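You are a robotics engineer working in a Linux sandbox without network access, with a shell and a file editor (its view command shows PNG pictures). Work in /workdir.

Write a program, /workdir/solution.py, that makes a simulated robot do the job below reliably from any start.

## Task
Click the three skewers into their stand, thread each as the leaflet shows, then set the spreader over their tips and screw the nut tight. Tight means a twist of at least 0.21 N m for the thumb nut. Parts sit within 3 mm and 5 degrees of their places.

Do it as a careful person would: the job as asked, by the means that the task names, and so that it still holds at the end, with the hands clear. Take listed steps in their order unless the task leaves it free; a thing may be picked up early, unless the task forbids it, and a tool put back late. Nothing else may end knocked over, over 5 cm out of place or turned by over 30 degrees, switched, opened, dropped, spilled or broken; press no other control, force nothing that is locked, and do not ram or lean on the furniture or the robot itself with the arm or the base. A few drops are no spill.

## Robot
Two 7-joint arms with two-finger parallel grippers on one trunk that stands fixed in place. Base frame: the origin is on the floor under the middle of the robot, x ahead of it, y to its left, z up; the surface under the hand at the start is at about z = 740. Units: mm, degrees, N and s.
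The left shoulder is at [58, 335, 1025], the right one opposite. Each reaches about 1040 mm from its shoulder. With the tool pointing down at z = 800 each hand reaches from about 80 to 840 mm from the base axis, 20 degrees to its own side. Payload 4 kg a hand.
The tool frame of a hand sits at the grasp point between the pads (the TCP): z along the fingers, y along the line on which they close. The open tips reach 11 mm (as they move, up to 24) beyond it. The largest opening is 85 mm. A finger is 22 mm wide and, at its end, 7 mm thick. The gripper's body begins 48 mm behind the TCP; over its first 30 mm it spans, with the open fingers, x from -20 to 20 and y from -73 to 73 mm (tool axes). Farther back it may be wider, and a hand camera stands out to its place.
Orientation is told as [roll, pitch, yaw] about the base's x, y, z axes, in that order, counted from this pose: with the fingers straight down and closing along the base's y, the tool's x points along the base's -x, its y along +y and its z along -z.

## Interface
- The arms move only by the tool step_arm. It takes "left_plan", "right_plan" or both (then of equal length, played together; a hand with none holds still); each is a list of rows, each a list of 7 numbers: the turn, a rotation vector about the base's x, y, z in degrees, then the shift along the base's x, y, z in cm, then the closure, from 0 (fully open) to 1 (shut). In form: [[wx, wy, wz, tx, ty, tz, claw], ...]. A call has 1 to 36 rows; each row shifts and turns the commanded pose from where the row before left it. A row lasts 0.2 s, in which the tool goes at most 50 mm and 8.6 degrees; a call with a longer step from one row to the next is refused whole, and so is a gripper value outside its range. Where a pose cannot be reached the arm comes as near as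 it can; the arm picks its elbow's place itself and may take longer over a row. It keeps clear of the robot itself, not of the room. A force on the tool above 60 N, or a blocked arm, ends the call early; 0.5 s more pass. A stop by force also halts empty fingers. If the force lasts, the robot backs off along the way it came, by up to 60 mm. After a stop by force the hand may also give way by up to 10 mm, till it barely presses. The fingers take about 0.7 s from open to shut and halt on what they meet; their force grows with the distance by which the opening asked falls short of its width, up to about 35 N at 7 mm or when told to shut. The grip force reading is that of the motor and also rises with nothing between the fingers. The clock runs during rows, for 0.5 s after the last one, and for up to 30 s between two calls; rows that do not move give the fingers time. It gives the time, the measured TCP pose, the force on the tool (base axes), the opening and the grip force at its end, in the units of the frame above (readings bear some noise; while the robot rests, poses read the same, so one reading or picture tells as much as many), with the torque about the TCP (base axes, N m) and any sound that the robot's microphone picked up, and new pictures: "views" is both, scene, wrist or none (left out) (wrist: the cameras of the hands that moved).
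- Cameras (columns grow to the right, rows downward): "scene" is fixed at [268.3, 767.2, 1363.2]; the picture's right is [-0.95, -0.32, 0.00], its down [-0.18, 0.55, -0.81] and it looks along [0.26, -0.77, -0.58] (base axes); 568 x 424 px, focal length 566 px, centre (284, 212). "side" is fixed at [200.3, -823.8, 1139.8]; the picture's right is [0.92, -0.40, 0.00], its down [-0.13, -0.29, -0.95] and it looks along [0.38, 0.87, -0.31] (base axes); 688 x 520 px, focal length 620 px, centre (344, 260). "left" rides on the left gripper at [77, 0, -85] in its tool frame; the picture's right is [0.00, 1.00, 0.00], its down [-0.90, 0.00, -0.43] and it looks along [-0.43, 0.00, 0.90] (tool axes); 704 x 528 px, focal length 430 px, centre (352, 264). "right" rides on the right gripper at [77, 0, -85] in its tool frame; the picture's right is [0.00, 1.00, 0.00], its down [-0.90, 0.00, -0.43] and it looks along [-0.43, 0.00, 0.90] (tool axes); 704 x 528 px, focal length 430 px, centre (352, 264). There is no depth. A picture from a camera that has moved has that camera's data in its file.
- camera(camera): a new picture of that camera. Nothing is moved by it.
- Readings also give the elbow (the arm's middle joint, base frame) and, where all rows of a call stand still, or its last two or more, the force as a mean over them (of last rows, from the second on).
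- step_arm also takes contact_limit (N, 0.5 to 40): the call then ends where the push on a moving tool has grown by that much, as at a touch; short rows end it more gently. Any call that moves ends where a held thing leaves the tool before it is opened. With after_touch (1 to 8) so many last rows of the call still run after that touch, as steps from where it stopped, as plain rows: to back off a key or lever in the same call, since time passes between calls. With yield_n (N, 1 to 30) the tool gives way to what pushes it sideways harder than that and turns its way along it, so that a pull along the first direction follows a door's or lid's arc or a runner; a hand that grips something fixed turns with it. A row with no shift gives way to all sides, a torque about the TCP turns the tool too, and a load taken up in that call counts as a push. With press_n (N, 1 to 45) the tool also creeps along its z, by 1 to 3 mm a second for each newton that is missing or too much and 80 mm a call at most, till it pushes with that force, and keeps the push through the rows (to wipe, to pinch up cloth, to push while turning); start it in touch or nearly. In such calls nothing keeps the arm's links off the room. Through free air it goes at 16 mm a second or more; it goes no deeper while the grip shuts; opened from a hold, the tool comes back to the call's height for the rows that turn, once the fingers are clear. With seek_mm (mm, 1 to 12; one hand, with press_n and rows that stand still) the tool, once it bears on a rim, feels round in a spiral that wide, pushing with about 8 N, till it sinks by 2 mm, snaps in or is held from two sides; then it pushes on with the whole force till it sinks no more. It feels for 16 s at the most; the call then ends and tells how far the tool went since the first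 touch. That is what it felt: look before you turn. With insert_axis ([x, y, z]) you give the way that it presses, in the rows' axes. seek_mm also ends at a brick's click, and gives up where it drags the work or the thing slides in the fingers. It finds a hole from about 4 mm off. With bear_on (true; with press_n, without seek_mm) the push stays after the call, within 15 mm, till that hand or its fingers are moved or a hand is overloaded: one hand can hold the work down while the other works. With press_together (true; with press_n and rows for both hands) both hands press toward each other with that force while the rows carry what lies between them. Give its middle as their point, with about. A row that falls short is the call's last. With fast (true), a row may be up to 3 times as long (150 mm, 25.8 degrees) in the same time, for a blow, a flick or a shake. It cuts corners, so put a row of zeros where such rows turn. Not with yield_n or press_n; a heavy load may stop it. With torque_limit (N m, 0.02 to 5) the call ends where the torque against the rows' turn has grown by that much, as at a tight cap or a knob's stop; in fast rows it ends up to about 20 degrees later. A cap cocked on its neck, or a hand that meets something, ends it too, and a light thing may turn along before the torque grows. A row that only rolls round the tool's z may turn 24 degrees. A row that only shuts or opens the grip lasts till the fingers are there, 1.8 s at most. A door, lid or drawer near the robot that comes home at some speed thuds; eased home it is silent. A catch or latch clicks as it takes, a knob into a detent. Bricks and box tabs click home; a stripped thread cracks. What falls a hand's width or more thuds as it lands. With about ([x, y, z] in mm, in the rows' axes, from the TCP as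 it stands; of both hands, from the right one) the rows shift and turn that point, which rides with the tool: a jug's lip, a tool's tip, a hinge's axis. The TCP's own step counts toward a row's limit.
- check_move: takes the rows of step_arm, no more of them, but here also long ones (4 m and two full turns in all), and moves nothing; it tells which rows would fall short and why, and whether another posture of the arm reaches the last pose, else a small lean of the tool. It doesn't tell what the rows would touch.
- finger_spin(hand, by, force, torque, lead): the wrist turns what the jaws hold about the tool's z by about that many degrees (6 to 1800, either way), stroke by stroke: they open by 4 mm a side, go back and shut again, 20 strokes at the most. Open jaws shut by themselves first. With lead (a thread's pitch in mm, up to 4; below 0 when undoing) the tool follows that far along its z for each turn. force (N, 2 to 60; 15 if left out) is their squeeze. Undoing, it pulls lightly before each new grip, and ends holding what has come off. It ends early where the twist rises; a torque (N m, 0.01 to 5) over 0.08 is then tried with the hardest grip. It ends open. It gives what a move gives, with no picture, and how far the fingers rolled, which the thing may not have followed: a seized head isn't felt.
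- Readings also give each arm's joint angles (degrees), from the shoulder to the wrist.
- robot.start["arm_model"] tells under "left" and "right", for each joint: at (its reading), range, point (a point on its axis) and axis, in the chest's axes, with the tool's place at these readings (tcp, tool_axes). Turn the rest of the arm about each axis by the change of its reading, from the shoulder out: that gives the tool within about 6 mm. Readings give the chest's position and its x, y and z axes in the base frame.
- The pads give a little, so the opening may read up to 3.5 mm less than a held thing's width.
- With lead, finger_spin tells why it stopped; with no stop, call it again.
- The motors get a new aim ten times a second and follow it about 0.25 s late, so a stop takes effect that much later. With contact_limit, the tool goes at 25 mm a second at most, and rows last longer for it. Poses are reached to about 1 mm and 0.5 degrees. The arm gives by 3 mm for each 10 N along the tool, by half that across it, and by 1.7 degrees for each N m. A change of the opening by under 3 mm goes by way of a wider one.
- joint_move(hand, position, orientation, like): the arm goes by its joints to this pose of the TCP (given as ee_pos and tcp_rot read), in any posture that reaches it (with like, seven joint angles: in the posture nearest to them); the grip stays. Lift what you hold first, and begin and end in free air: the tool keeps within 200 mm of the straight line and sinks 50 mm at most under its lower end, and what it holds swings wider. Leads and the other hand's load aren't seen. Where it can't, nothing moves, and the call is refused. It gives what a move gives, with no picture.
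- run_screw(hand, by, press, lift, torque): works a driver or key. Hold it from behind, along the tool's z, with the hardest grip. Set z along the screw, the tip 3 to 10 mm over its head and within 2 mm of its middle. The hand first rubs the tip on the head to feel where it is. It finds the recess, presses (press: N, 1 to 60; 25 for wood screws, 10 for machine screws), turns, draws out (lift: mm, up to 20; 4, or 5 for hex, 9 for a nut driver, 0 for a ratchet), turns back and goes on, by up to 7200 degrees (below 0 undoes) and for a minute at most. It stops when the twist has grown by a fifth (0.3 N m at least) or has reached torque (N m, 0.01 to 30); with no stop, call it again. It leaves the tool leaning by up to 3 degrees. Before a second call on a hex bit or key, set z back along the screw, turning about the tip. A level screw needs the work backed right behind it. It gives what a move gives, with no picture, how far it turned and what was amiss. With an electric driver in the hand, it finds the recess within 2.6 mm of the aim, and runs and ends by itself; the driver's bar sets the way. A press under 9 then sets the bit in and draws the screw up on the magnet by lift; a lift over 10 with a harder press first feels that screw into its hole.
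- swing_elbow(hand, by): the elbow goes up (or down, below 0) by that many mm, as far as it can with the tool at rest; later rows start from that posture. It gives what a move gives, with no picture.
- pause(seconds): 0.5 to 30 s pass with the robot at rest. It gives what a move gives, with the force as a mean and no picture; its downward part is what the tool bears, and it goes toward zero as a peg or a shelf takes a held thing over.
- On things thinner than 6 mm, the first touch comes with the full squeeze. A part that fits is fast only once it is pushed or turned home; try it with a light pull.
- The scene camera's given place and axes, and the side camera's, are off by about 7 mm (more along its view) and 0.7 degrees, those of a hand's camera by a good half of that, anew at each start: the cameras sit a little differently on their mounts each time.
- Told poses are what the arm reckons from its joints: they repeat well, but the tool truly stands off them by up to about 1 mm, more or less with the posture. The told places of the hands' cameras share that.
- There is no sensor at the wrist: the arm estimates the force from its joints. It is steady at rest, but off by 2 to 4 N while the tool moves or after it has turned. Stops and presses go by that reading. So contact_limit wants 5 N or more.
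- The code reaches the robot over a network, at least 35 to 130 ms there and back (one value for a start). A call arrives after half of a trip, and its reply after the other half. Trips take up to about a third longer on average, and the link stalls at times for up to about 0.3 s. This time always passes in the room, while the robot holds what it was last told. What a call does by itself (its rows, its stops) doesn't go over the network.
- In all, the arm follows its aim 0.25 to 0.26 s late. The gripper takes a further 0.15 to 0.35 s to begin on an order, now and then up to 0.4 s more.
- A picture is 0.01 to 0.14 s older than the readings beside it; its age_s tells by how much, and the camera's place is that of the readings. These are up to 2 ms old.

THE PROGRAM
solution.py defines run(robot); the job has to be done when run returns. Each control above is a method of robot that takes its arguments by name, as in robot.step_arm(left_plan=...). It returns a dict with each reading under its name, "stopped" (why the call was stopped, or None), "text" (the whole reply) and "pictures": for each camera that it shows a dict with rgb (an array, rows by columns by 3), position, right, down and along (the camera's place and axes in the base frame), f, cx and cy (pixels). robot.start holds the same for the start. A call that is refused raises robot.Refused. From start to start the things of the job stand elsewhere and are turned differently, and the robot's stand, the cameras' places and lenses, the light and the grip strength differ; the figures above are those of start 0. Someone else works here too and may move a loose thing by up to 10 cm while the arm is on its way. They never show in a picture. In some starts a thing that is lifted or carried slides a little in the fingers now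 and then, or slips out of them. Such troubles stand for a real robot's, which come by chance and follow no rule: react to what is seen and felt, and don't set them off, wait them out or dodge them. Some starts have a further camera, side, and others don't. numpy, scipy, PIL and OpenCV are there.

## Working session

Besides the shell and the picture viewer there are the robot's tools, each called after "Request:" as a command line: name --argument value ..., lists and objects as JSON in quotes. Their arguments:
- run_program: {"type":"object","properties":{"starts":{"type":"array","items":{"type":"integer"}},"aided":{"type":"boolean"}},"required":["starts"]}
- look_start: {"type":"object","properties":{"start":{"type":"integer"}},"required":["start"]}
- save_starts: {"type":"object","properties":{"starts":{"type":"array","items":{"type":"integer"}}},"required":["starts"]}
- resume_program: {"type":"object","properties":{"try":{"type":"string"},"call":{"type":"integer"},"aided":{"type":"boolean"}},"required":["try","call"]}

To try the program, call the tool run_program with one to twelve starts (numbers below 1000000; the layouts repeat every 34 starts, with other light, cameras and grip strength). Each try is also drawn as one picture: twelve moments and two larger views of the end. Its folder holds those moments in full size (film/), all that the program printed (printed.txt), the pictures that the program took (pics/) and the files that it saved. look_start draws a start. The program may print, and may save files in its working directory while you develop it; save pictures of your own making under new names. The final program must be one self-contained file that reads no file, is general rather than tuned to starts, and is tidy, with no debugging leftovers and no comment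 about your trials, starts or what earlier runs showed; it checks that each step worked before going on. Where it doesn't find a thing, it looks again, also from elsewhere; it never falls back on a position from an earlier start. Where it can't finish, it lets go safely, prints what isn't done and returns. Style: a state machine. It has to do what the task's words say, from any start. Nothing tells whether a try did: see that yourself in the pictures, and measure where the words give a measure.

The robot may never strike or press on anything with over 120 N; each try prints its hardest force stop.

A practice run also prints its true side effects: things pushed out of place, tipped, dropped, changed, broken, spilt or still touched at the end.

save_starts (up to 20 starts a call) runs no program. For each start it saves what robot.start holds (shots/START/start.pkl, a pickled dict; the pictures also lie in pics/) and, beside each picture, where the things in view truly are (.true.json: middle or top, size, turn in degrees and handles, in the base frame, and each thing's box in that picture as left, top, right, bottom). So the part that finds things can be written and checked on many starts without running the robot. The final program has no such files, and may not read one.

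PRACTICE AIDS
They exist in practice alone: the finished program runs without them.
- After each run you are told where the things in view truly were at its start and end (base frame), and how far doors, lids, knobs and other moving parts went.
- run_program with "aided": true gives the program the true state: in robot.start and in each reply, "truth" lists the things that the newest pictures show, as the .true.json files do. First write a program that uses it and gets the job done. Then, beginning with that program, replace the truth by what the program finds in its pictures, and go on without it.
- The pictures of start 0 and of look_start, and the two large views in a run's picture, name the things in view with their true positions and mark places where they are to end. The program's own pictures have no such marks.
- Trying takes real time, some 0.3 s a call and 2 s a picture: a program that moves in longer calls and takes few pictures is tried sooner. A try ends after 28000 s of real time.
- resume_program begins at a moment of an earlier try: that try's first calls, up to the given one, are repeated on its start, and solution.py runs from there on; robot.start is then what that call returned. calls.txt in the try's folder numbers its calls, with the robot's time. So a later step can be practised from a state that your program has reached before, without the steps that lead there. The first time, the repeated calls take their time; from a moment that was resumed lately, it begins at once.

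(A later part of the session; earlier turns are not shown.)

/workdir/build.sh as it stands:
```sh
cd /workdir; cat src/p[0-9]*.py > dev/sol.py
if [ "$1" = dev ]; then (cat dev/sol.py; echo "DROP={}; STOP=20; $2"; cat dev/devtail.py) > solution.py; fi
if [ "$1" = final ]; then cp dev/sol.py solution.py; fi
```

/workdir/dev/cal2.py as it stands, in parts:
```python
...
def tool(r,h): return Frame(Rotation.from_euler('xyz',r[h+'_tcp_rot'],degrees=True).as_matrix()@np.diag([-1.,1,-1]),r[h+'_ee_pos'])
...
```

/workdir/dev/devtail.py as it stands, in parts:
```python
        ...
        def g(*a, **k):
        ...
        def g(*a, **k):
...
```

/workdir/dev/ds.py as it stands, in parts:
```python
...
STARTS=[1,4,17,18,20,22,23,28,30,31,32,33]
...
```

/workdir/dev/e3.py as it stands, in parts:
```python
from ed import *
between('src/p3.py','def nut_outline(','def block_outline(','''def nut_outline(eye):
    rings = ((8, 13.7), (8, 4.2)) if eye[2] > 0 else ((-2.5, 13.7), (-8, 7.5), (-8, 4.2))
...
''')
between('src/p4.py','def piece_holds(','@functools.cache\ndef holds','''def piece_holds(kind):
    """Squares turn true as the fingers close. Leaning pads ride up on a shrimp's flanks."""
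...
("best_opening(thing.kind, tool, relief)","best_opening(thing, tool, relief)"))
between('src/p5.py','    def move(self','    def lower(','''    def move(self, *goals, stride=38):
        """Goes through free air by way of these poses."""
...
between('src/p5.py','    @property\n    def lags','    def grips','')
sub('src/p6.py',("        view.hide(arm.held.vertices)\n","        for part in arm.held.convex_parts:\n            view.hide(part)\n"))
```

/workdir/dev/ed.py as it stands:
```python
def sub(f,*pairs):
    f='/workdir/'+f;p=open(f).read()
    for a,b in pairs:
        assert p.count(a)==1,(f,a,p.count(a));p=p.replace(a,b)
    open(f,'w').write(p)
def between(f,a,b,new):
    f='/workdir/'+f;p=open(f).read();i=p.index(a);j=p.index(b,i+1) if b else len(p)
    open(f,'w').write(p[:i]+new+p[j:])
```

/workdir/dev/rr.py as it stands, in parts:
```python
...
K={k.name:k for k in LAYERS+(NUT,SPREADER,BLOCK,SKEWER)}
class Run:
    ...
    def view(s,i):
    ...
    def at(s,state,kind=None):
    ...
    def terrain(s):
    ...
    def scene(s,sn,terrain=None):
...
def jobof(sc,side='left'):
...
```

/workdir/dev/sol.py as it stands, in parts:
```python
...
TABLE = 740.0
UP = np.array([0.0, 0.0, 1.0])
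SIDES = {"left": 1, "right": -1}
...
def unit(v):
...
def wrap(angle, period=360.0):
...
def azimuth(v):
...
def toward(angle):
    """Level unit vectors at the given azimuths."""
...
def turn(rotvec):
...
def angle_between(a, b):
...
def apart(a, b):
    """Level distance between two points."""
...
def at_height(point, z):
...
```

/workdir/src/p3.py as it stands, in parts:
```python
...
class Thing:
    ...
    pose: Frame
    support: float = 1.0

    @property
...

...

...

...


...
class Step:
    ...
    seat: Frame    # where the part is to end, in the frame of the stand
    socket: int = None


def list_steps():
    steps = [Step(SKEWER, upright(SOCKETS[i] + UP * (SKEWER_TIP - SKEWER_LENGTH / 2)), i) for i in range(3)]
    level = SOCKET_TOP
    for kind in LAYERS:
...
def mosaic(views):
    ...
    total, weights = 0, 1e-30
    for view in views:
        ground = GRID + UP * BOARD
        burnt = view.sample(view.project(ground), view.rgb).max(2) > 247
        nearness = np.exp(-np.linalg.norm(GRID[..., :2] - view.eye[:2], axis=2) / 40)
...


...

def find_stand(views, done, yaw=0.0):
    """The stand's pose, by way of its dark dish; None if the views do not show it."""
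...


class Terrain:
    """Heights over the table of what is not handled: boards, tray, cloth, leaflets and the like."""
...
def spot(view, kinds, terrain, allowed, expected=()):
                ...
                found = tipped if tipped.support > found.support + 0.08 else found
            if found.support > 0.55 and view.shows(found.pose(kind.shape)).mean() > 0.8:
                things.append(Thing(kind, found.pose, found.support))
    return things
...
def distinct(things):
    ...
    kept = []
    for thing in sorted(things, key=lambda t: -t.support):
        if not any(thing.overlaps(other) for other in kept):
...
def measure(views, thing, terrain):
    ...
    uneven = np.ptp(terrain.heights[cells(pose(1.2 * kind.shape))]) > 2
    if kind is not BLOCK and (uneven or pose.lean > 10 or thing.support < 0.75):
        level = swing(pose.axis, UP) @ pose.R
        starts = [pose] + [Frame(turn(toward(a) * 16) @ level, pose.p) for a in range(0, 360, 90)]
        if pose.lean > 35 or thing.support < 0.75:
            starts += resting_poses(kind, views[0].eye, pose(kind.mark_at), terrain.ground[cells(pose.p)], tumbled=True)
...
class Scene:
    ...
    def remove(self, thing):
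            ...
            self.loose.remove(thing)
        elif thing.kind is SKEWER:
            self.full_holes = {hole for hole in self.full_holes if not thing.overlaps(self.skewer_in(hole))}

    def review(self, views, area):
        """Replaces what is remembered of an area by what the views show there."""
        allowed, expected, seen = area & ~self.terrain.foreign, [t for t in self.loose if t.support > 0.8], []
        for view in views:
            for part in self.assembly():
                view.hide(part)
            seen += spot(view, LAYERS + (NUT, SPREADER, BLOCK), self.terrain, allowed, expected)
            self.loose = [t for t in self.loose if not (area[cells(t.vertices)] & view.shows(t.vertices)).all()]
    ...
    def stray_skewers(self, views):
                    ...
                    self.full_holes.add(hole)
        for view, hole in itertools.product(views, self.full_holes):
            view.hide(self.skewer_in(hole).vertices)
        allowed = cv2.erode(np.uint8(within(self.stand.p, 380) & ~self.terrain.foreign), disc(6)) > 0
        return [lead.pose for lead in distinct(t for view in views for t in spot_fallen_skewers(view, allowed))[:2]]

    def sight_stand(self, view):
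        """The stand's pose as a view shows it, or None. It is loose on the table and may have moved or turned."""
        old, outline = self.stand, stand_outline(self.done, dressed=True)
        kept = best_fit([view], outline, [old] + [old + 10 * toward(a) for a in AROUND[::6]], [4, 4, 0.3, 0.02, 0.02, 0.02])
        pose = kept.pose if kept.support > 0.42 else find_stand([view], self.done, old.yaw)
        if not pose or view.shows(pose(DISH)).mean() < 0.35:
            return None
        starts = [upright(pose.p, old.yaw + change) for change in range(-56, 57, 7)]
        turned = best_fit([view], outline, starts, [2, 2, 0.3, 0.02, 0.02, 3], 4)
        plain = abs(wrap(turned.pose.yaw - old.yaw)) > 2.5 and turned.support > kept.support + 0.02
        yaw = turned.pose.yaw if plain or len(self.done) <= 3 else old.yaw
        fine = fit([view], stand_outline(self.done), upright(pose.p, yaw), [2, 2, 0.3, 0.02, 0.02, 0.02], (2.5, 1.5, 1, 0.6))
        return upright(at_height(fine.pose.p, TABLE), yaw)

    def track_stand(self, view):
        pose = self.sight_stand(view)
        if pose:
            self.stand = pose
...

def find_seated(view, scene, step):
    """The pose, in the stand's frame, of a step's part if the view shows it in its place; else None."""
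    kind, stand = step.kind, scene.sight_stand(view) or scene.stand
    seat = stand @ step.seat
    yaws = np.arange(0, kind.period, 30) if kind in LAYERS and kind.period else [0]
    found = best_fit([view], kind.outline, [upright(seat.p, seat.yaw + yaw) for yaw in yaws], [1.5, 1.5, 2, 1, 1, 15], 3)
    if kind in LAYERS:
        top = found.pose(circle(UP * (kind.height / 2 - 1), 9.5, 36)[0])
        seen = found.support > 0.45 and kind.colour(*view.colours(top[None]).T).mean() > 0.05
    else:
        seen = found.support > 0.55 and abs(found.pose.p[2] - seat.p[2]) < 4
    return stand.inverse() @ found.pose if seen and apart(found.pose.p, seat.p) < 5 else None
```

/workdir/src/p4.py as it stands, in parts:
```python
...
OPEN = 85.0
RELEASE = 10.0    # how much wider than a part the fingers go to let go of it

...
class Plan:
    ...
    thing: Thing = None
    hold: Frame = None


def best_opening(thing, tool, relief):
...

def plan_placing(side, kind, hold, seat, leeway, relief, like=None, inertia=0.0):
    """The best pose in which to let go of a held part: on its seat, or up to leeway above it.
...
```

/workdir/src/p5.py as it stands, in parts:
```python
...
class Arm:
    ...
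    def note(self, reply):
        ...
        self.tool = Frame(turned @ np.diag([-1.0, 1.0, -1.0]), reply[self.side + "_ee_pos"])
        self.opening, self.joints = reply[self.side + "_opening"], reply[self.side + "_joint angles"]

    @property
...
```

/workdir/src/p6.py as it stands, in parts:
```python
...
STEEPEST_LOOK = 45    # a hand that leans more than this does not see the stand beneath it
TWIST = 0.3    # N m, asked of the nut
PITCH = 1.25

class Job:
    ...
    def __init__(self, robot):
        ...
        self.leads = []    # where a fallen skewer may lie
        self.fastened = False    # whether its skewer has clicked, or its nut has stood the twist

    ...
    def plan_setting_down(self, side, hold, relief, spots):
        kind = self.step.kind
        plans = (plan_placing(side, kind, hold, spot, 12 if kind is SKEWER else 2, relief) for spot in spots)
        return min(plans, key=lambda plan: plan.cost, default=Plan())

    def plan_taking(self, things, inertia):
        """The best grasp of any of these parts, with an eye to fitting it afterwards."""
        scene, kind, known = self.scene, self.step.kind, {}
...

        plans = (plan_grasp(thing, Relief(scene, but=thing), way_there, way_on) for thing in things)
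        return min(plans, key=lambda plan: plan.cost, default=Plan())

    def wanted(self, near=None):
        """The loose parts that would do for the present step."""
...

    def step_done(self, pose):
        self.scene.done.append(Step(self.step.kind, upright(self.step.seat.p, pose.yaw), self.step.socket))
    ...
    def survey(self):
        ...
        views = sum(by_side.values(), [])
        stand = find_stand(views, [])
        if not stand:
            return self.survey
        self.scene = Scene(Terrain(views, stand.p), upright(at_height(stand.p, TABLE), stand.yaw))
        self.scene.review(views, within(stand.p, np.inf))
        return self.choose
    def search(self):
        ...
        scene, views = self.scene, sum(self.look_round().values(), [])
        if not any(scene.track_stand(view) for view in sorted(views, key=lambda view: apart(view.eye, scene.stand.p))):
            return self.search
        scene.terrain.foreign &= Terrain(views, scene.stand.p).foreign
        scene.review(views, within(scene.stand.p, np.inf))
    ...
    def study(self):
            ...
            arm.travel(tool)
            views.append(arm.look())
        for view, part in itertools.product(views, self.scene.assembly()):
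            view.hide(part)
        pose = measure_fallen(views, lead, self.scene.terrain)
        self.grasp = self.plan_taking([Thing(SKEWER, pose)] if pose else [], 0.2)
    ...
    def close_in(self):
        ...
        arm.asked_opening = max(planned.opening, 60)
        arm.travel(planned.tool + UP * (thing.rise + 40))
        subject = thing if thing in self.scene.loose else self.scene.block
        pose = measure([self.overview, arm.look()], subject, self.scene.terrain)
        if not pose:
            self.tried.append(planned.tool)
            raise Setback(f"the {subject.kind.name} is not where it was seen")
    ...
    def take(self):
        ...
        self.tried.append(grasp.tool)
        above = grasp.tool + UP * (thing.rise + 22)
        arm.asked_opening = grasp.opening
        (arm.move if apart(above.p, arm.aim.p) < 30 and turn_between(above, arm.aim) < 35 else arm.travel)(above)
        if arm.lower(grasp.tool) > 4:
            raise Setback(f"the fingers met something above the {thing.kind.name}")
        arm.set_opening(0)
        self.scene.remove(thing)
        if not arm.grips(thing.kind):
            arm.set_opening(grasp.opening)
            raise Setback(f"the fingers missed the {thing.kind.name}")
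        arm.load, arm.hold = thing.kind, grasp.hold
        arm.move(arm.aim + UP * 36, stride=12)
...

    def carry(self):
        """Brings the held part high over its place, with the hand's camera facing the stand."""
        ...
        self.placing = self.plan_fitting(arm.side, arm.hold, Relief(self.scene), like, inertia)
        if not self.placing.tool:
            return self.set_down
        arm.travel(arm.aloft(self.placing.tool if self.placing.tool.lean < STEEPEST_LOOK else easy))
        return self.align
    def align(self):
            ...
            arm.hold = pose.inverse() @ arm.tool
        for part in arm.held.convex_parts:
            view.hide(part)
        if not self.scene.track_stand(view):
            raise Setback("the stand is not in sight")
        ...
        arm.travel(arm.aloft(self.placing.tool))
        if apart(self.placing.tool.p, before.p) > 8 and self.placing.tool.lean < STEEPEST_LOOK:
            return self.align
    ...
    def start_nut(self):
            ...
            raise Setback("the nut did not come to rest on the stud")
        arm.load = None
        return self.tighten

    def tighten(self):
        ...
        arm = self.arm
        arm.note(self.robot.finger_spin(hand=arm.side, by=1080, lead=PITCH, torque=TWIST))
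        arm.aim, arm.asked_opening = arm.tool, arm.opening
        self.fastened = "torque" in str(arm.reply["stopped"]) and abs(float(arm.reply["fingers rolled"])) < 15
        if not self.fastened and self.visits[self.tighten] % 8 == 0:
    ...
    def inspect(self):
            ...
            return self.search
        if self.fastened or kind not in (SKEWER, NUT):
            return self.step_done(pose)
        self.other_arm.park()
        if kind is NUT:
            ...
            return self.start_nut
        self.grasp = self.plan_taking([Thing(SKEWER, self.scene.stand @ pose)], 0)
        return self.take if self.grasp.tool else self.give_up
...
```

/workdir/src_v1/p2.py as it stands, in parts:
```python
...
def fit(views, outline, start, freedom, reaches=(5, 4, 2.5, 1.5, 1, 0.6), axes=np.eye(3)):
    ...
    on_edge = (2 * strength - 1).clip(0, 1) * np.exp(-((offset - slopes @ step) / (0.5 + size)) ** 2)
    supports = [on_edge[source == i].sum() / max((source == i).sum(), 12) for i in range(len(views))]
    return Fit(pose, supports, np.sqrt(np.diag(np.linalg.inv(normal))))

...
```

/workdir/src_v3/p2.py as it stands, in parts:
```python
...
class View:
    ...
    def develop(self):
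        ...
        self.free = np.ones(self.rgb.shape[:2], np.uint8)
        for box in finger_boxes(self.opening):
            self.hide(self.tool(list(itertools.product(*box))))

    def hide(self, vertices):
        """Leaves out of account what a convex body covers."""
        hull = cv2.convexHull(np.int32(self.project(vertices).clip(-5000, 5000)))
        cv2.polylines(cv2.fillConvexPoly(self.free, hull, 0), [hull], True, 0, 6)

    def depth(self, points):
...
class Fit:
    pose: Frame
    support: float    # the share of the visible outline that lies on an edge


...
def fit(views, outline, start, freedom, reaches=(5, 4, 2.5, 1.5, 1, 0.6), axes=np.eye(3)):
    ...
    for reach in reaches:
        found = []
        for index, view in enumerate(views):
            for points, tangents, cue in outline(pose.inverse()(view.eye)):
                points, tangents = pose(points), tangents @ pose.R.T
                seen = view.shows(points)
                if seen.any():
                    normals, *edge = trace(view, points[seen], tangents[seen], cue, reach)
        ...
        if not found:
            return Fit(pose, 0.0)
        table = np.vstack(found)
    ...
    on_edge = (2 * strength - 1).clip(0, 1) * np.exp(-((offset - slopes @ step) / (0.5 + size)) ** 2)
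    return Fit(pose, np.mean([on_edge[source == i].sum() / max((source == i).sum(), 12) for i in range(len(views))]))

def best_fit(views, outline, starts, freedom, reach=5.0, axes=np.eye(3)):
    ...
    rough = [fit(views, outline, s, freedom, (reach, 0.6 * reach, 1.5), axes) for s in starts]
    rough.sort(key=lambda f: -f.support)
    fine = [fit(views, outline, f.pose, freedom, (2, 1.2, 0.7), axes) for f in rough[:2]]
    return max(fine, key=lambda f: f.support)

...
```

View /workdir/view/a.png

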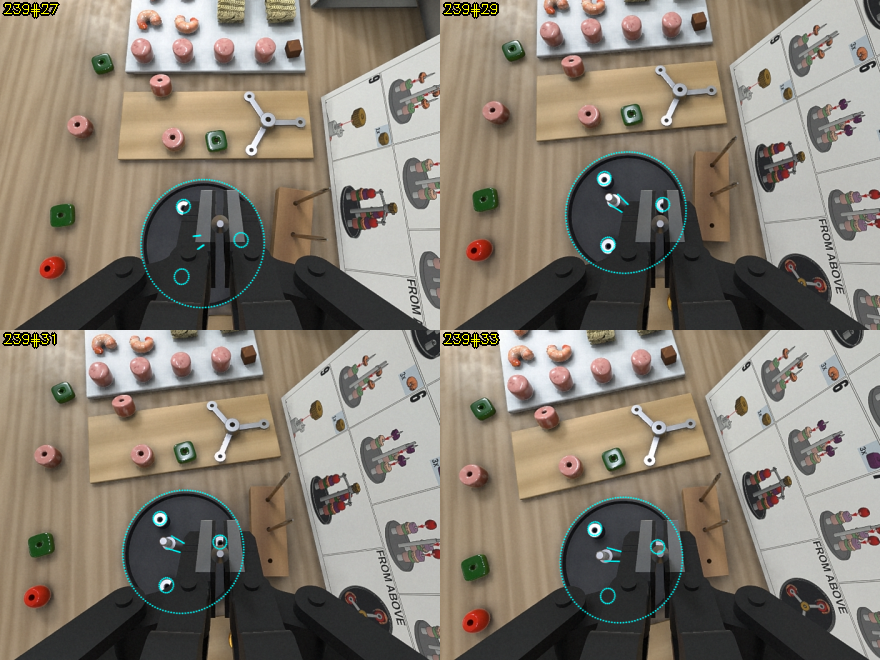

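```bash
cd /workdir/dev; cat > e4.py <<'E'
from ed import *
sub('src/p2.py',
("    support: float    # the share of the visible outline that lies on an edge\n","    support: float = 0.0    # the share of the visible outline that lies on an edge\n    exposure: float = 0.0    # the share of the outline that is visible\n\n    @property\n    def merit(self):\n        \"\"\"The support, with hidden stretches counting neither for nor against.\"\"\"\n        return 0.4 + (self.support - 0.4) * self.exposure\n"),
("        found = []\n","        found, count = [], 0\n"),
("                seen = view.shows(points)\n","                seen, count = view.shows(points), count + len(points)\n"),
("return Fit(pose, 0.0)","return Fit(pose)"),
("    return Fit(pose, np.mean([on_edge[source == i].sum() / max((source == i).sum(), 12) for i in range(len(views))]))",
 "    supports = [on_edge[source == i].sum() / max((source == i).sum(), 12) for i in range(len(views))]\n    return Fit(pose, np.mean(supports), len(table) / count)"),
("rough.sort(key=lambda f: -f.support)","rough.sort(key=lambda f: -f.merit)"),
("return max(fine, key=lambda f: f.support)","return max(fine, key=lambda f: f.merit)"))
between('src/p3.py','    def sight_stand(','    def track_stand(','''    def sight_stand(self, view):
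        """The stand's pose as a view shows it, or None. It is loose on the table and may have moved or turned."""
        old, outline = self.stand, stand_outline(self.done, dressed=True)
        kept = best_fit([view], outline, [old], [4, 4, 0.3, 0.02, 0.02, 0.02])
        moved = best_fit([view], outline, [old] + [old + 10 * toward(a) for a in AROUND[::6]], [4, 4, 0.3, 0.02, 0.02, 3])
        pose = moved.pose if moved.support > 0.42 else find_stand([view], self.done, old.yaw)
        if not pose or view.shows(pose(DISH)).mean() < 0.35:
            return None
        starts = [upright(pose.p, pose.yaw + change) for change in range(-56, 57, 8)]
        turned = best_fit([view], outline, starts, [2, 2, 0.3, 0.02, 0.02, 3], 4)
        change = wrap(turned.pose.yaw - old.yaw, 120)
        credible = turned.merit > kept.merit + 0.015 if abs(change) > 2.5 else len(self.done) <= 3
        pose = upright(turned.pose.p, old.yaw + change) if credible else upright(pose.p, old.yaw)
        fine = fit([view], stand_outline(self.done), pose, [2, 2, 0.3, 0.02, 0.02, 0.02], (2.5, 1.5, 1, 0.6))
        return upright(at_height(fine.pose.p, TABLE), pose.yaw)

''')
E
python e4.py; cd ..; sh build.sh; cd dev; python t49.py 012
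```

```text
239 0:v4 . . . | 0:v6 . . . | 0:v5 . . . | 0:v4 . . . | 0:v4 . . . | 1:v7 . 5/-4 X | 2:v9 . 6/-5 . | 4:v9 . . . | 7:v10 . . . | 11:v10 . . . | 14:v8 . 5/-3 . | 17:v8 . 5/3 . | 18:v6 . 5/-5 X
240 0:v8 . . . | 1:v9 . . . | 2:v8 . . . | 4:v8 . . . | 7:v7 . . . | 11:v9 . . . | 14:v8 . . . | 17:v8 . . . | 18:v8 . 1/14 . | 19:v9 . . .
252 0:v8 . . . | 1:v10 . . . | 2:v9 . 1/3 . | 4:v10 . . . | 7:v7 . . . | 11:v7 . . .
256 0:v9 . . . | 1:v10 . . . | 2:v9 . . . | 4:v10 . . . | 7:v10 . . . | 11:v9 . . . | 14:v10 . . . | 17:v7 . . . | 18:v8 . . . | 19:v9 . . .
260 0:v6 . . . | 0:v6 . 3/-3 . | 1:v8 . . . | 2:v8 . . . | 4:v9 . . . | 7:v9 . . . | 11:v10 . . . | 14:v10 . . . | 17:v10 . . . | 18:v5 . 4/-4 X | 19:v9 . . .
266 0:v8 . . . | 1:v7 . . . | 2:v8 . 4/4 . | 4:v10 . 5/-3 . | 7:v7 . . X | 11:v10 . . . | 14:v10 . . . | 17:v9 . . . | 18:v7 . . .
268 0:v6 . . . | 1:v8 . . . | 2:v8 . . . | 4:v6 . . . | 7:v10 . . . | 11:v10 . . . | 14:v8 . . . | 17:v10 . 4/-3 . | 18:v7 . . . | 19:v9 . . .
271 0:v8 . . . | 1:v9 . . . | 2:v9 . . . | 4:v9 . . . | 7:v7 . . . | 11:v10 . . . | 14:v8 . . . | 17:v10 . . . | 18:v5 . 1/3 X | 19:v9 . . .
156.34994053840637
```

```bash
cd /workdir/dev; cat > e5.py <<'E'
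from ed import *
sub('src/p3.py',
("        moved = best_fit([view], outline, [old] + [old + 10 * toward(a) for a in AROUND[::6]], [4, 4, 0.3, 0.02, 0.02, 3])\n",
 "        starts = [old + 3.2 * k ** 0.5 * toward(137.5 * k) for k in range(20)]\n        moved = best_fit([view], outline, starts, [4, 4, 0.3, 0.02, 0.02, 3], 4)\n"))
sub('src/p6.py',("apart(self.placing.tool.p, before.p) > 8","apart(self.placing.tool.p, before.p) > 3 + self.visits[self.align]"))
E
python e5.py; cd ..; sh build.sh; cd dev; python t49.py 012
```

```text
239 0:v4 . . . | 0:v6 . . . | 0:v5 . . . | 0:v4 . . . | 0:v4 . . . | 1:v7 . . X | 2:v9 . . . | 4:v9 . . . | 7:v10 . . . | 11:v10 . . . | 14:v8 . . . | 17:v8 . . . | 18:v6 . . X
240 0:v8 . . . | 1:v9 . . . | 2:v8 . . . | 4:v8 . . . | 7:v7 . . . | 11:v9 . . . | 14:v8 . . . | 17:v8 . . . | 18:v8 . 1/14 . | 19:v9 . . .
252 0:v8 . . . | 1:v10 . 3/-4 . | 2:v9 . 1/3 . | 4:v10 . 3/5 . | 7:v7 . . . | 11:v7 . . .
256 0:v9 . . . | 1:v10 . . . | 2:v9 . . . | 4:v10 . . . | 7:v10 . . . | 11:v9 . . . | 14:v10 . 5/4 . | 17:v7 . . . | 18:v8 . . . | 19:v9 . . .
260 0:v6 . . . | 0:v6 . . . | 1:v8 . . . | 2:v8 . . . | 4:v9 . . . | 7:v9 . . . | 11:v10 . . . | 14:v10 . . . | 17:v10 . . . | 18:v5 . 4/-4 X | 19:v9 . . .
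266 0:v8 . . . | 1:v7 . . . | 2:v8 . . . | 4:v10 . . . | 7:v7 . 6/-7 X | 11:v10 . . . | 14:v10 . . . | 17:v9 . . . | 18:v7 . 4/3 .
268 0:v6 . . . | 1:v8 . . . | 2:v8 . . . | 4:v6 . . . | 7:v10 . . . | 11:v10 . . . | 14:v8 . 4/3 . | 17:v10 . . . | 18:v7 . . . | 19:v9 . . .
271 0:v8 . . . | 1:v9 . . . | 2:v9 . . . | 4:v9 . . . | 7:v7 . . . | 11:v10 . . . | 14:v8 . . . | 17:v10 . . . | 18:v5 . 4/3 X | 19:v9 . . .
153.31919312477112
```

```bash
cd /workdir/dev; cat > t51.py <<'E'
from rr import *
import sol
rng=np.random.default_rng(2)
bf,ft=sol.best_fit,sol.fit;L=[]
sol.best_fit=lambda *a:(L.append(bf(*a)),L[-1])[1]
for s,n in((266,7),(252,4),(256,14),(268,14)):
    r=Run(s);i,sn=[x for x in r.at('align') if x[1]['n']==n][0]
    v=r.view(i+1);T=[t for t in v.truth if 'stand' in t['name']];t=upright(at_height(T[0]['centre'],TABLE),T[0]['yaw']+90);sc=r.scene(sn);t=upright(t.p,sc.stand.yaw+wrap(t.yaw-sc.stand.yaw,120))
    for p in Thing(K[sn['load']],v.tool@Frame(*sn['hold']).inverse()).convex_parts: v.hide(p)
    for k in range(14):
        L.clear();sc.stand=upright(t.p+8*toward(rng.uniform(0,360)),t.yaw+8*rng.uniform(-1,1));p=sc.sight_stand(v)
        f=lambda p:f'{np.round((p.p-t.p)[:2],1)}{p.yaw-t.yaw:.1f}'
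        if apart(p.p,t.p)>3.3 or abs(p.yaw-t.yaw)>2.6 or k==0: print(s,f(sc.stand),'->',f(p),'|',*[f(x.pose)+f' m{x.merit:.2f}' for x in L])
E
python t51.py
```

```text
266 [-0.6  8. ]-3.2 -> [0.2 0.9]-0.1 | [-1.6  6.8]-3.2 m0.34 [-0.1  1.3]-0.2 m0.68 [0.1 1. ]-0.1 m0.69
266 [-6.5 -4.7]3.7 -> [-1.7 -1.7]3.7 | [-4.2 -4.8]3.7 m0.34 [-2.2 -1. ]2.9 m0.45 [-2.1 -1. ]2.9 m0.45
266 [-6.2  5. ]-5.0 -> [ 0.1 -2. ]-5.0 | [-4.2  4.7]-5.0 m0.34 [-0.2 -1.8]-2.9 m0.48 [ 0.2 -1.8]-2.9 m0.50
266 [ 6.2 -5.1]4.4 -> [-1.1 -2.1]4.4 | [ 4.1 -3.1]4.4 m0.38 [-2.2 -1.6]3.6 m0.46 [-2.2 -1.6]3.6 m0.46Traceback (most recent call last):
  File "/workdir/dev/t51.py", line 13, in <module>
    if apart(p.p,t.p)>3.3 or abs(p.yaw-t.yaw)>2.6 or k==0: print(s,f(sc.stand),'->',f(p),'|',*[f(x.pose)+f' m{x.merit:.2f}' for x in L])
             ^^^
AttributeError: 'NoneType' object has no attribute 'p'
```

```bash
cd /workdir/dev; cat > e6.py <<'E'
from ed import *
between('src/p3.py','    def sight_stand(','    def track_stand(','''    def sight_stand(self, view):
        """The stand's pose as a view shows it, or None. It is loose on the table and may have moved or turned."""
        old = self.stand
        kept = best_fit([view], stand_outline(self.done, dressed=True), [old], [4, 4, 0.3, 0.02, 0.02, 0.02])
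        moved = fit_stand(view, self.done, old) or find_stand([view], self.done)
        if not moved:
            return None
        change = wrap(moved.pose.yaw - old.yaw, 120)
        credible = moved.merit > kept.merit + 0.015 if abs(change) > 2.5 else len(self.done) <= 3
        pose = upright(moved.pose.p, old.yaw + change * credible)
        fine = fit([view], stand_outline(self.done), pose, [2, 2, 0.3, 0.02, 0.02, 0.02], (1.5, 1, 0.6))
        return upright(at_height(fine.pose.p, TABLE), pose.yaw)

''')
between('src/p3.py','def find_stand(','class Terrain','''def fit_stand(view, done, pose):
    """The best fit of the stand about a pose and at any turn, or None."""
    for radius, fan in ((14, 20), (0, 120), (5, 10)):
        starts = [upright(pose.p + radius * (k / 18) ** 0.5 * toward(137.5 * k), pose.yaw + wrap(k * 7 / 18 * fan, fan))
                  for k in range(18)]
        found = best_fit([view], stand_outline(done, dressed=True), starts, [4, 4, 0.3, 0.02, 0.02, 3], 4)
        pose = upright(at_height(found.pose.p, TABLE), found.pose.yaw)
    return found if found.support > 0.48 and view.shows(pose(DISH)).mean() > 0.35 else None


def find_stand(views, done):
    """The fit of the stand, found by way of its dark dish; None if the views do not show it."""
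    (light, red, yellow), seen = mosaic(views)
    dark = seen & (light < 0.62 * np.percentile(light[seen], 60)) & (abs(yellow) < 0.1) & (abs(red) < 0.15)
    wood = seen & (yellow > 0.13) & (abs(red) < 0.1)
    roundness = share(dark, disc(82)) - share(wood, disc(82)) - share(dark, disc(105, 90))
    dish = GRID[np.unravel_index(roundness.argmax(), seen.shape)]
    return fit_stand(min(views, key=lambda v: apart(v.eye, dish) - 500 * v.shows(DISH + dish).mean()), done, upright(dish))


''')
sub('src/p6.py',("""        stand = find_stand(views, [])
        if not stand:
            return self.survey
        self.scene = Scene(Terrain(views, stand.p), upright(at_height(stand.p, TABLE), stand.yaw))
""","""        found = find_stand(views, [])
        if not found:
            return self.survey
        stand = upright(at_height(found.pose.p, TABLE), wrap(found.pose.yaw, 120))
        self.scene = Scene(Terrain(views, stand.p), stand)
"""))
E
python e6.py; cd ..; sh build.sh; cd dev; python t49.py 012
```

```text
239 0:v4 . . . | 0:v6 . . . | 0:v5 . . . | 0:v4 . . . | 0:v4 . . . | 1:v7 . . . | 2:v9 . . . | 4:v9 . . . | 7:v10 . . . | 11:v10 . . . | 14:v8 . . . | 17:v8 . . . | 18:v6 . . .
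240 0:v8 . . . | 1:v9 . . . | 2:v8 . . . | 4:v8 . . . | 7:v7 . . . | 11:v9 . . . | 14:v8 . . . | 17:v8 . . . | 18:v8 . . . | 19:v9 . . .
252 0:v8 . . . | 1:v10 . . . | 2:v9 . . . | 4:v10 . . . | 7:v7 . . . | 11:v7 . . .
256 0:v9 . . . | 1:v10 . . . | 2:v9 . . . | 4:v10 . . . | 7:v10 . . . | 11:v9 . . . | 14:v10 . . . | 17:v7 . . . | 18:v8 . . . | 19:v9 . . .
260 0:v6 . . . | 0:v6 . . . | 1:v8 . . . | 2:v8 . . . | 4:v9 . . . | 7:v9 . . . | 11:v10 . . . | 14:v10 . . . | 17:v10 . . . | 18:v5 . . . | 19:v9 . . .
266 0:v8 . . . | 1:v7 . . . | 2:v8 . . . | 4:v10 . . . | 7:v7 . . . | 11:v10 . . . | 14:v10 . . . | 17:v9 . . . | 18:v7 . . .
268 0:v6 . . . | 1:v8 . . . | 2:v8 . . . | 4:v6 . . . | 7:v10 . . . | 11:v10 . . . | 14:v8 . . . | 17:v10 . . . | 18:v7 . . . | 19:v9 . . .
271 0:v8 . . . | 1:v9 . . . | 2:v9 . . . | 4:v9 . . . | 7:v7 . . . | 11:v10 . . . | 14:v8 . . . | 17:v10 . . . | 18:v5 . 1/3 . | 19:v9 . . .
211.63121128082275
```

```bash
cd /workdir/dev; cat > t52.py <<'E'
from rr import *
rng=np.random.default_rng(0)
def cases(S=(252,239,266),N=5):
    for s in S:
        r=Run(s);ter=r.terrain()
        for n in(4,7,10,13,14):
            i,sn=[x for x in r.at('align') if x[1]['n']==min(n,13)][0];n+=2*(n==14);sc=r.scene(sn,ter);sc.done=STEPS[:n];ter.place_dish(sc.stand.p);k=STEPS[n].kind;w=k.width/2;base=sc.loose
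            for j in range(N):
                while 1:
                    p=np.r_[rng.uniform(-70,70,2),DISH_FLOOR+k.height/2]
                    if 7+w<np.hypot(*p[:2])<81-w and min(apart(p,q) for q in SOCKETS)>w+(10 if k.height<20 else 17): break
                t=Thing(k,sc.stand@upright(p,rng.uniform(0,360)));sc.loose=base+[t];yield s,n,j,sc,t,p
if __name__=='__main__':
    for s,n,j,sc,t,p in cases():
        t0=time.time();g=jobof(sc).plan_taking([t],.2)
        print(('\n%d %s '%(s,t.kind.name[:4]))*(j==0)+f'r{np.hypot(*p[:2]):.0f}a{azimuth(p):.0f}:'+(f'c{g.cost:.0f} l{g.tool.lean:.0f}' if g.tool else 'X'),end=' | ',flush=True)
E
time python t52.py
```

```text
252 saus r38a-59:X | r29a-78:X | r32a41:X | r34a51:X | r27a-82:X | 
252 pepp r28a152:X | r42a156:X | r62a41:c6 l40 | r58a169:c3 l30 | r48a-60:X | 
252 shri r40a84:X | r44a42:X | r33a171:X | r60a88:X | r60a-151:X | 
252 onio r44a80:X | r32a-158:X | r51a75:X | r63a160:c7 l40 | r64a-165:c7 l30 | 
252 toma r67a91:X | r22a-86:X | r62a-35:X | r38a52:X | r43a175:X | 
239 saus r28a-64:X | r49a-60:c4 l40 | r60a-180:c1 l30 | r48a-161:c5 l50 | r44a-75:X | 
239 pepp r62a69:c9 l30 | r65a153:c5 l40 | r49a-31:X | r43a-153:X | r55a-84:X | 
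239 shri r53a58:c14 l50 | r58a-80:X | r60a-177:c11 l30 | r52a60:X | r31a-38:X | 
239 onio r40a168:X | r43a46:X | r62a-75:X | r50a166:X | r57a-153:X | 
239 toma r55a-173:c4 l40 | r37a58:X | r54a62:X | r64a65:c3 l30 | r59a-170:c4 l40 | 
266 saus r47a165:c4 l40 | r61a40:c4 l30 | r27a-48:X | r47a167:c4 l40 | r44a57:c6 l50 | 
266 pepp r32a60:X | r51a-57:c9 l40 | r24a10:X | r57a58:c3 l10 | r62a82:c6 l30 | 
266 shri r46a156:X | r46a-71:X | r44a-81:X | r59a50:X | r31a52:X | 
266 onio r23a132:X | r23a-47:X | r47a87:X | r44a-90:X | r51a-78:X | 
266 toma r29a-57:X | r60a50:c4 l40 | r58a-58:c4 l30 | r59a175:c4 l30 | r32a44:X | 
real	0m25.872s
user	0m25.400s
sys	0m0.740s
```

```bash
cd /workdir/dev; cat > e7.py <<'E'
from ed import *
sub('src/p3.py',
("""            if found.support > 0.55 and view.shows(found.pose(kind.shape)).mean() > 0.8:
                things.append(Thing(kind, found.pose, found.support))""","""            if found.merit > 0.56 and found.exposure > 0.45:
                things.append(Thing(kind, found.pose, found.merit))"""),
("    support: float = 1.0\n","    merit: float = 1.0\n"),
("key=lambda t: -t.support","key=lambda t: -t.merit"),
("pose.lean > 10 or thing.support < 0.75","pose.lean > 10 or thing.merit < 0.75"),
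("pose.lean > 35 or thing.support < 0.75","pose.lean > 35 or thing.merit < 0.75"),
("if t.support > 0.8]","if t.merit > 0.8]"),
("""            for part in self.assembly():
                view.hide(part)
""","""            view.hide(*self.assembly())
"""),
("""        for view, hole in itertools.product(views, self.full_holes):
            view.hide(self.skewer_in(hole).vertices)
""","""        for view in views:
            view.hide(*(self.skewer_in(hole).vertices for hole in self.full_holes))
"""))
sub('src/p2.py',("""        for box in finger_boxes(self.opening):
            self.hide(self.tool(list(itertools.product(*box))))

    def hide(self, vertices):
        \"\"\"Leaves out of account what a convex body covers.\"\"\"
        hull = cv2.convexHull(np.int32(self.project(vertices).clip(-5000, 5000)))
        cv2.polylines(cv2.fillConvexPoly(self.free, hull, 0), [hull], True, 0, 6)
""","""        self.hide(*(self.tool(list(itertools.product(*box))) for box in finger_boxes(self.opening)))

    def hide(self, *bodies):
        \"\"\"Leaves out of account what these convex bodies cover.\"\"\"
        for vertices in bodies:
            hull = cv2.convexHull(np.int32(self.project(vertices).clip(-5000, 5000)))
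            cv2.polylines(cv2.fillConvexPoly(self.free, hull, 0), [hull], True, 0, 6)
        return self
"""))
sub('src/p4.py',("    hold: Frame = None\n","    hold: Frame = None\n    drag: np.ndarray = None    # how far the part is drawn along instead of being taken\n"),
("def plan_placing(",'''def plan_drag(thing, relief, ground, way_there):
    """How the closed fingertips, pressed on a cramped part, draw it to where there is more room."""
    place, best = thing.pose.p, Plan()
    level = ground[cells(place)]
    to_low, to_tall = (ndimage.distance_transform_edt(relief.tight < level + step) * CELL for step in (3, 18))
    room = np.where(within(place, 48) & (ground == level), np.minimum(to_low, to_tall - 14), -np.inf)
    drag = at_height(GRID[np.unravel_index(room.argmax(), room.shape)] - place, 0)
    touch = upright(place + unit(drag) * thing.kind.width / 4)
    for side, heading, tilt in itertools.product(SIDES, range(0, 360, 15), range(-60, 61, 10)):
        tool = touch @ hold_at(thing.kind, heading, tilt, -thing.rise)
        if all(relief.lift(tool(hand_points(0)) + part * drag) <= 1 for part in (0, 0.5, 1)):
            cost = DRAG_COST + abs(tilt) / 30 + way_there(side, tool) + effort(side, tool, tool + drag)
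            best = Plan(cost, tool, side, 0, thing, drag=drag) if cost < best.cost else best
    return best


def plan_placing('''),
("RELEASE = 10.0 ","DRAG_COST = 12.0\nRELEASE = 10.0 "))
sub('src/p5.py',("""        self.opening, self.joints = reply[self.side + "_opening"], reply[self.side + "_joint angles"]
""","""        self.opening, self.squeeze = reply[self.side + "_opening"], reply[self.side + "_gripper_force"]
        self.joints = reply[self.side + "_joint angles"]
"""))
sub('src/p6.py',
("TWIST = 0.3    # N m, asked of the nut\n","TWISTS = (0.24, 0.3)    # N m asked of the nut, by a weak grip and by a strong one\n"),
("        self.fastened = False    #","        self.twist = min(TWISTS)\n        self.fastened = False    #"),
("""        kind = self.step.kind
        plans = (plan_placing(side, kind, hold, spot, 12 if kind is SKEWER else 2, relief) for spot in spots)
""","""        \"\"\"A nut that is held too steeply is let go askew, and rights itself.\"\"\"
        kind, excess = self.step.kind, angle_between(hold.axis, -UP) - 60
        if kind is NUT and excess > 0:
            hold = Frame(turn(unit(np.cross(hold.axis, -UP)) * excess), UP * 6) @ hold
        plans = (plan_placing(side, kind, hold, spot, 12 if kind is SKEWER else 2, relief) for spot in spots)
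"""),
("""        plans = (plan_grasp(thing, Relief(scene, but=thing), way_there, way_on) for thing in things)
        return min(""","""        plans = [plan_grasp(thing, Relief(scene, but=thing), way_there, way_on) for thing in things]
        if all(plan.cost > DRAG_COST for plan in plans):
            plans += [plan_drag(thing, Relief(scene, but=thing), scene.terrain.ground, way_there) for thing in things]
        return min("""),
('''"""The best grasp of any of these parts, with an eye to fitting it afterwards."""''','''"""The best grasp of any of these parts, with an eye to fitting it afterwards; failing that, a drag."""'''),
("    def wanted(self",'''    def above(self, plan, opening, gap):
        """A plan's pose, raised by a gap over its part and till the hand with this opening is well clear."""
        lift = Relief(self.scene, but=plan.thing).lift(plan.tool(hand_points(opening)), roomy=True)
        return plan.tool + UP * max(plan.thing.rise + gap, lift + 8)

    def wanted(self'''),
("""        if not any(scene.track_stand(view) for view in sorted(views, key=lambda view: apart(view.eye, scene.stand.p))):
            return self.search
""","""        any(map(scene.track_stand, sorted(views, key=lambda view: apart(view.eye, scene.stand.p))[:3]))
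"""),
("""            views.append(arm.look())
        for view, part in itertools.product(views, self.scene.assembly()):
            view.hide(part)
""","""            views.append(arm.look().hide(*self.scene.assembly()))
"""),
("arm.travel(planned.tool + UP * (thing.rise + 40))","arm.travel(self.above(planned, arm.asked_opening, 40))"),
("measure([self.overview, arm.look()]","measure([self.overview, arm.look().hide(*self.scene.assembly())]"),
("""        above = grasp.tool + UP * (thing.rise + 22)
        arm.asked_opening = grasp.opening
        (arm.move if apart(above.p, arm.aim.p) < 30 and turn_between(above, arm.aim) < 35 else arm.travel)(above)
        if arm.lower(grasp.tool) > 4:
            raise Setback(f"the fingers met something above the {thing.kind.name}")
        arm.set_opening(0)
        self.scene.remove(thing)
        if not arm.grips(thing.kind):
            arm.set_opening(grasp.opening)
            raise Setback(f"the fingers missed the {thing.kind.name}")
""","""        above = self.above(grasp, grasp.opening, 22)
        arm.asked_opening = grasp.opening
        if apart(above.p, arm.aim.p) < 30 and turn_between(above, arm.aim) < 35 and arm.aim.p[2] > above.p[2] - 10:
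            arm.move(Frame(above.R, at_height(above.p, arm.aim.p[2])), above)
        else:
            arm.travel(above)
        if arm.lower(grasp.tool) > 4:
            raise Setback(f"the fingers met something above the {thing.kind.name}")
        if grasp.drag is not None:
            return self.drag
        arm.set_opening(0)
        self.scene.remove(thing)
        if not arm.grips(thing.kind) or arm.tool.p[2] > grasp.tool.p[2] + 4.5:
            arm.set_opening(grasp.opening)
            raise Setback(f"the fingers did not get hold of the {thing.kind.name}")
"""),
("    def carry(self):",'''    def drag(self):
        """Draws a cramped part into the open with the fingertips."""
        arm, thing = self.arm, self.grasp.thing
        arm.lower(arm.aim + UP * -8)
        arm.move(arm.aim + UP * -1.5, arm.aim + self.grasp.drag + UP * -1.5, stride=4)
        arm.move(arm.raised(arm.aim))
        self.scene.remove(thing)
        return self.left_lying(Thing(thing.kind, thing.pose + self.grasp.drag))

    def carry(self):'''),
("""        if not self.placing.tool:
            return self.set_down
        arm.travel(arm.aloft(self.placing.tool if""","""        if not self.placing.tool or not arm.grips(arm.load):
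            return self.set_down
        arm.travel(arm.aloft(self.placing.tool if"""),
("            if not pose:\n                return self.set_down","            if not pose or not arm.grips(kind):\n                return self.set_down"),
("""        for part in arm.held.convex_parts:
            view.hide(part)
        if not self.scene.track_stand(view):""","""        if not self.scene.track_stand(view.hide(*arm.held.convex_parts)):"""),
("        arm.load = None\n        return self.tighten","        arm.load, self.twist = None, float(np.interp(arm.squeeze, (22, 30), TWISTS))\n        return self.tighten"),
("torque=TWIST)","torque=self.twist)"),
("""abs(float(arm.reply["fingers rolled"])) < 15""","""abs(float(arm.reply["fingers rolled"])) < 20"""),
("""        if thing.kind is SKEWER:
            self.leads = [thing.pose]
        else:
            scene.loose.append(thing)
        return self.choose
""","        return self.left_lying(thing)\n"),
("    def step_done(self",'''    def left_lying(self, thing):
        if thing.kind is SKEWER:
            self.leads = [thing.pose]
        else:
            self.scene.loose.append(thing)
        return self.choose

    def step_done(self'''),
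("""        if self.fastened or kind not in (SKEWER, NUT):
            return self.step_done(pose)
""","""        if self.fastened or kind in LAYERS or kind is SPREADER and self.step.is_met_by(pose):
            return self.step_done(pose)
"""),
("[Thing(SKEWER, self.scene.stand @ pose)]","[Thing(kind, self.scene.stand @ pose)]"))
between('src/p3.py','def find_seated(','','''def find_seated(view, scene, step):
    """The pose, in the stand's frame, of a step's part if the view shows it on its rod or in its socket; else None."""
    kind, stand = step.kind, scene.sight_stand(view) or scene.stand
    seat = stand @ step.seat
    yaws = np.arange(0, kind.period, 5 if kind is SPREADER else 30) if kind.period else [0]
    lifts = (0, 4, 8) if kind in (SPREADER, NUT) else (0,)
    starts = [upright(seat.p + UP * lift, seat.yaw + yaw) for yaw in yaws for lift in lifts]
    found = best_fit([view], kind.outline, starts, [1.5, 1.5, 2, 1, 1, 15], 3)
    if kind in LAYERS:
        top = found.pose(circle(UP * (kind.height / 2 - 1), 9.5, 36)[0])
        seen = found.support > 0.45 and kind.colour(*view.colours(top[None]).T).mean() > 0.05
    else:
        seen = found.support > 0.55 and -4 < found.pose.p[2] - seat.p[2] < max(lifts) + 4
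    return stand.inverse() @ found.pose if seen and apart(found.pose.p, seat.p) < 5 else None
''')
sub('src/p3.py',("    socket: int = None\n","""    socket: int = None

    def is_met_by(self, pose):
        askew = wrap(pose.yaw - self.seat.yaw, self.kind.period) if self.kind is SPREADER else 0
        return abs(pose.p[2] - self.seat.p[2]) < 4 and abs(askew) < 4.5
"""))
sub('src/p6.py',("if self.fastened or kind in LAYERS or kind is SPREADER and self.step.is_met_by(pose):","if kind in LAYERS or (self.fastened or kind is SPREADER) and self.step.is_met_by(pose):"))
s=open('devtail.py').read().replace('t.support','t.merit');open('devtail.py','w').write(s)
E
python e7.py; cd ..; sh build.sh; cd dev; sed -i "s/f'c{g.cost:.0f} l{g.tool.lean:.0f}'/f'c{g.cost:.0f} l{g.tool.lean:.0f}'+again(sc,g)/; s/^if __name__/def again(sc,g):\n    if g.drag is None: return ''\n    g.thing.pose+=g.drag;p=sc.stand.inverse()(g.thing.pose.p);g=jobof(sc).plan_taking([g.thing],.2);return f' D r{np.hypot(*p[:2]):.0f}a{azimuth(p):.0f} '+(f'c{g.cost:.0f}' if g.drag is None else 'DD')\nif __name__/" t52.py; time python t52.py
```

```text
252 saus r38a-59:c13 l20 D r52a-65 c3 | r29a-78:c14 l30 D r52a-65 c3 | r32a41:c13 l20 D r52a65 c2 | r34a51:c13 l20 D r52a65 c2 | r27a-82:c14 l30 D r52a-65 c3 | 
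252 pepp r28a152:c15 l40 D r55a-180 c6 | r42a156:c14 l30 D r55a-180 c6 | r62a41:c6 l40 | r58a169:c3 l30 | r48a-60:c13 l10 D r55a-61 c9 | 
252 shri r40a84:c14 l30 D r56a61 c11 | r44a42:c13 l30 D r56a61 c10 | r33a171:c13 l30 D r57a-180 c13 | r60a88:c13 l30 D r56a61 c13 | r60a-151:c14 l30 D r57a-180 c13 | 
252 onio r44a80:c14 l30 D r57a59 c12 | r32a-158:c15 l50 D r58a179 c6 | r51a75:c13 l20 D r57a59 c4 | r63a160:c7 l40 | r64a-165:c7 l30 | 
252 toma r67a91:X | r22a-86:X | r62a-35:c13 l10 D r68a-41 DD | r38a52:c14 l30 D r57a59 c3 | r43a175:c13 l20 D r58a179 c2 | 
239 saus r28a-64:c14 l40 D r52a-64 c4 | r49a-60:c4 l40 | r60a-180:c1 l30 | r48a-161:c5 l50 | r44a-75:c13 l30 D r52a-64 c4 | 
239 pepp r62a69:c9 l30 | r65a153:c5 l40 | r49a-31:c14 l50 D r56a-62 c5 | r43a-153:c13 l30 D r54a-180 c6 | r55a-84:c14 l40 D r56a-62 c10 | 
239 shri r53a58:c13 l10 D r57a60 c12 | r58a-80:c13 l30 D r58a-62 DD | r60a-177:c11 l30 | r52a60:c13 l30 D r57a60 c13 | r31a-38:c14 l50 D r58a-62 DD | 
239 onio r40a168:c13 l30 D r57a179 c3 | r43a46:c14 l30 D r58a59 c9 | r62a-75:c14 l40 D r57a-60 c10 | r50a166:c13 l30 D r57a179 c6 | r57a-153:c16 l50 D r57a179 c5 | 
239 toma r55a-173:c4 l40 | r37a58:c14 l30 D r58a59 c4 | r54a62:c13 l20 D r58a59 c4 | r64a65:c3 l30 | r59a-170:c4 l40 | 
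266 saus r47a165:c4 l40 | r61a40:c4 l30 | r27a-48:c13 l30 D r52a-64 c3 | r47a167:c4 l40 | r44a57:c6 l50 | 
266 pepp r32a60:c13 l20 D r55a62 c9 | r51a-57:c9 l40 | r24a10:X | r57a58:c3 l10 | r62a82:c6 l30 | 
266 shri r46a156:c14 l30 D r57a179 c11 | r46a-71:c13 l30 D r56a-61 DD | r44a-81:c14 l30 D r56a-61 c12 | r59a50:c13 l20 D r57a60 DD | r31a52:c14 l30 D r57a60 DD | 
266 onio r23a132:X | r23a-47:c16 l60 D r57a-60 c3 | r47a87:X | r44a-90:X | r51a-78:c14 l30 D r57a-60 c9 | 
266 toma r29a-57:c14 l40 D r57a-60 c3 | r60a50:c4 l40 | r58a-58:c4 l30 | r59a175:c4 l30 | r32a44:c15 l40 D r57a59 c4 | 
real	1m15.010s
user	1m13.750s
sys	0m1.544s
```

```bash
cd /workdir/dev; cat > e8.py <<'E'
from ed import *
sub('src/p4.py',("    touch = upright(place + unit(drag) * thing.kind.width / 4)\n","    if np.linalg.norm(drag) < 5:\n        return best\n    touch = upright(place + unit(drag) * thing.kind.width / 4)\n"))
E
python e8.py; cd ..; sh build.sh; cd dev; cat > t53.py <<'E'
from tv import *
import sys,collections
for s in STARTS[int(sys.argv[1])::2]:
    T,D,cams=views(s);V=[d['view'] for d in D if d['tag']=='survey'];f=find_stand(V,[]);st=upright(at_height(f.pose.p,TABLE),wrap(f.pose.yaw,120))
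    sc=Scene(Terrain(V,st.p),st);sc.review(V,within(st.p,np.inf));c=collections.Counter(t.kind.name for t in sc.things())
    bad={k:n for k,n in c.items() if n!=(1 if k in('nut','spreader','block') else 3)}
    print(s,f'y{st.yaw:.0f} s{f.support:.2f} m{min(t.merit for t in sc.things()):.2f}',bad or '',len(c)!=9 and c or '',*[f'{t.kind.name[:3]}{angle_between(t.pose.axis,UP):.0f}' for t in sc.loose if t.pose.axis[2]<.9],end=' | ',flush=True)
E
(python t53.py 0 > /tmp/a.txt & python t53.py 1 > /tmp/b.txt; wait); cat /tmp/a.txt /tmp/b.txt
```

```text
1 y-0 s0.80 m0.75   sau40 | 17 y-1 s0.88 m0.82   | 20 y0 s0.81 m0.75 {'shrimp': 4, 'sausage': 2}  shr156 | 23 y-0 s0.75 m0.78   | 30 y0 s0.77 m0.85   sau26 | 32 y0 s0.91 m0.78   tom82 | 4 y-0 s0.88 m0.87   | 18 y0 s0.90 m0.68   tom70 sau32 | 22 y0 s0.81 m0.84   | 28 y-31 s0.82 m0.89   | 31 y0 s0.77 m0.82   | 33 y0 s0.79 m0.87   tom87 | 
```

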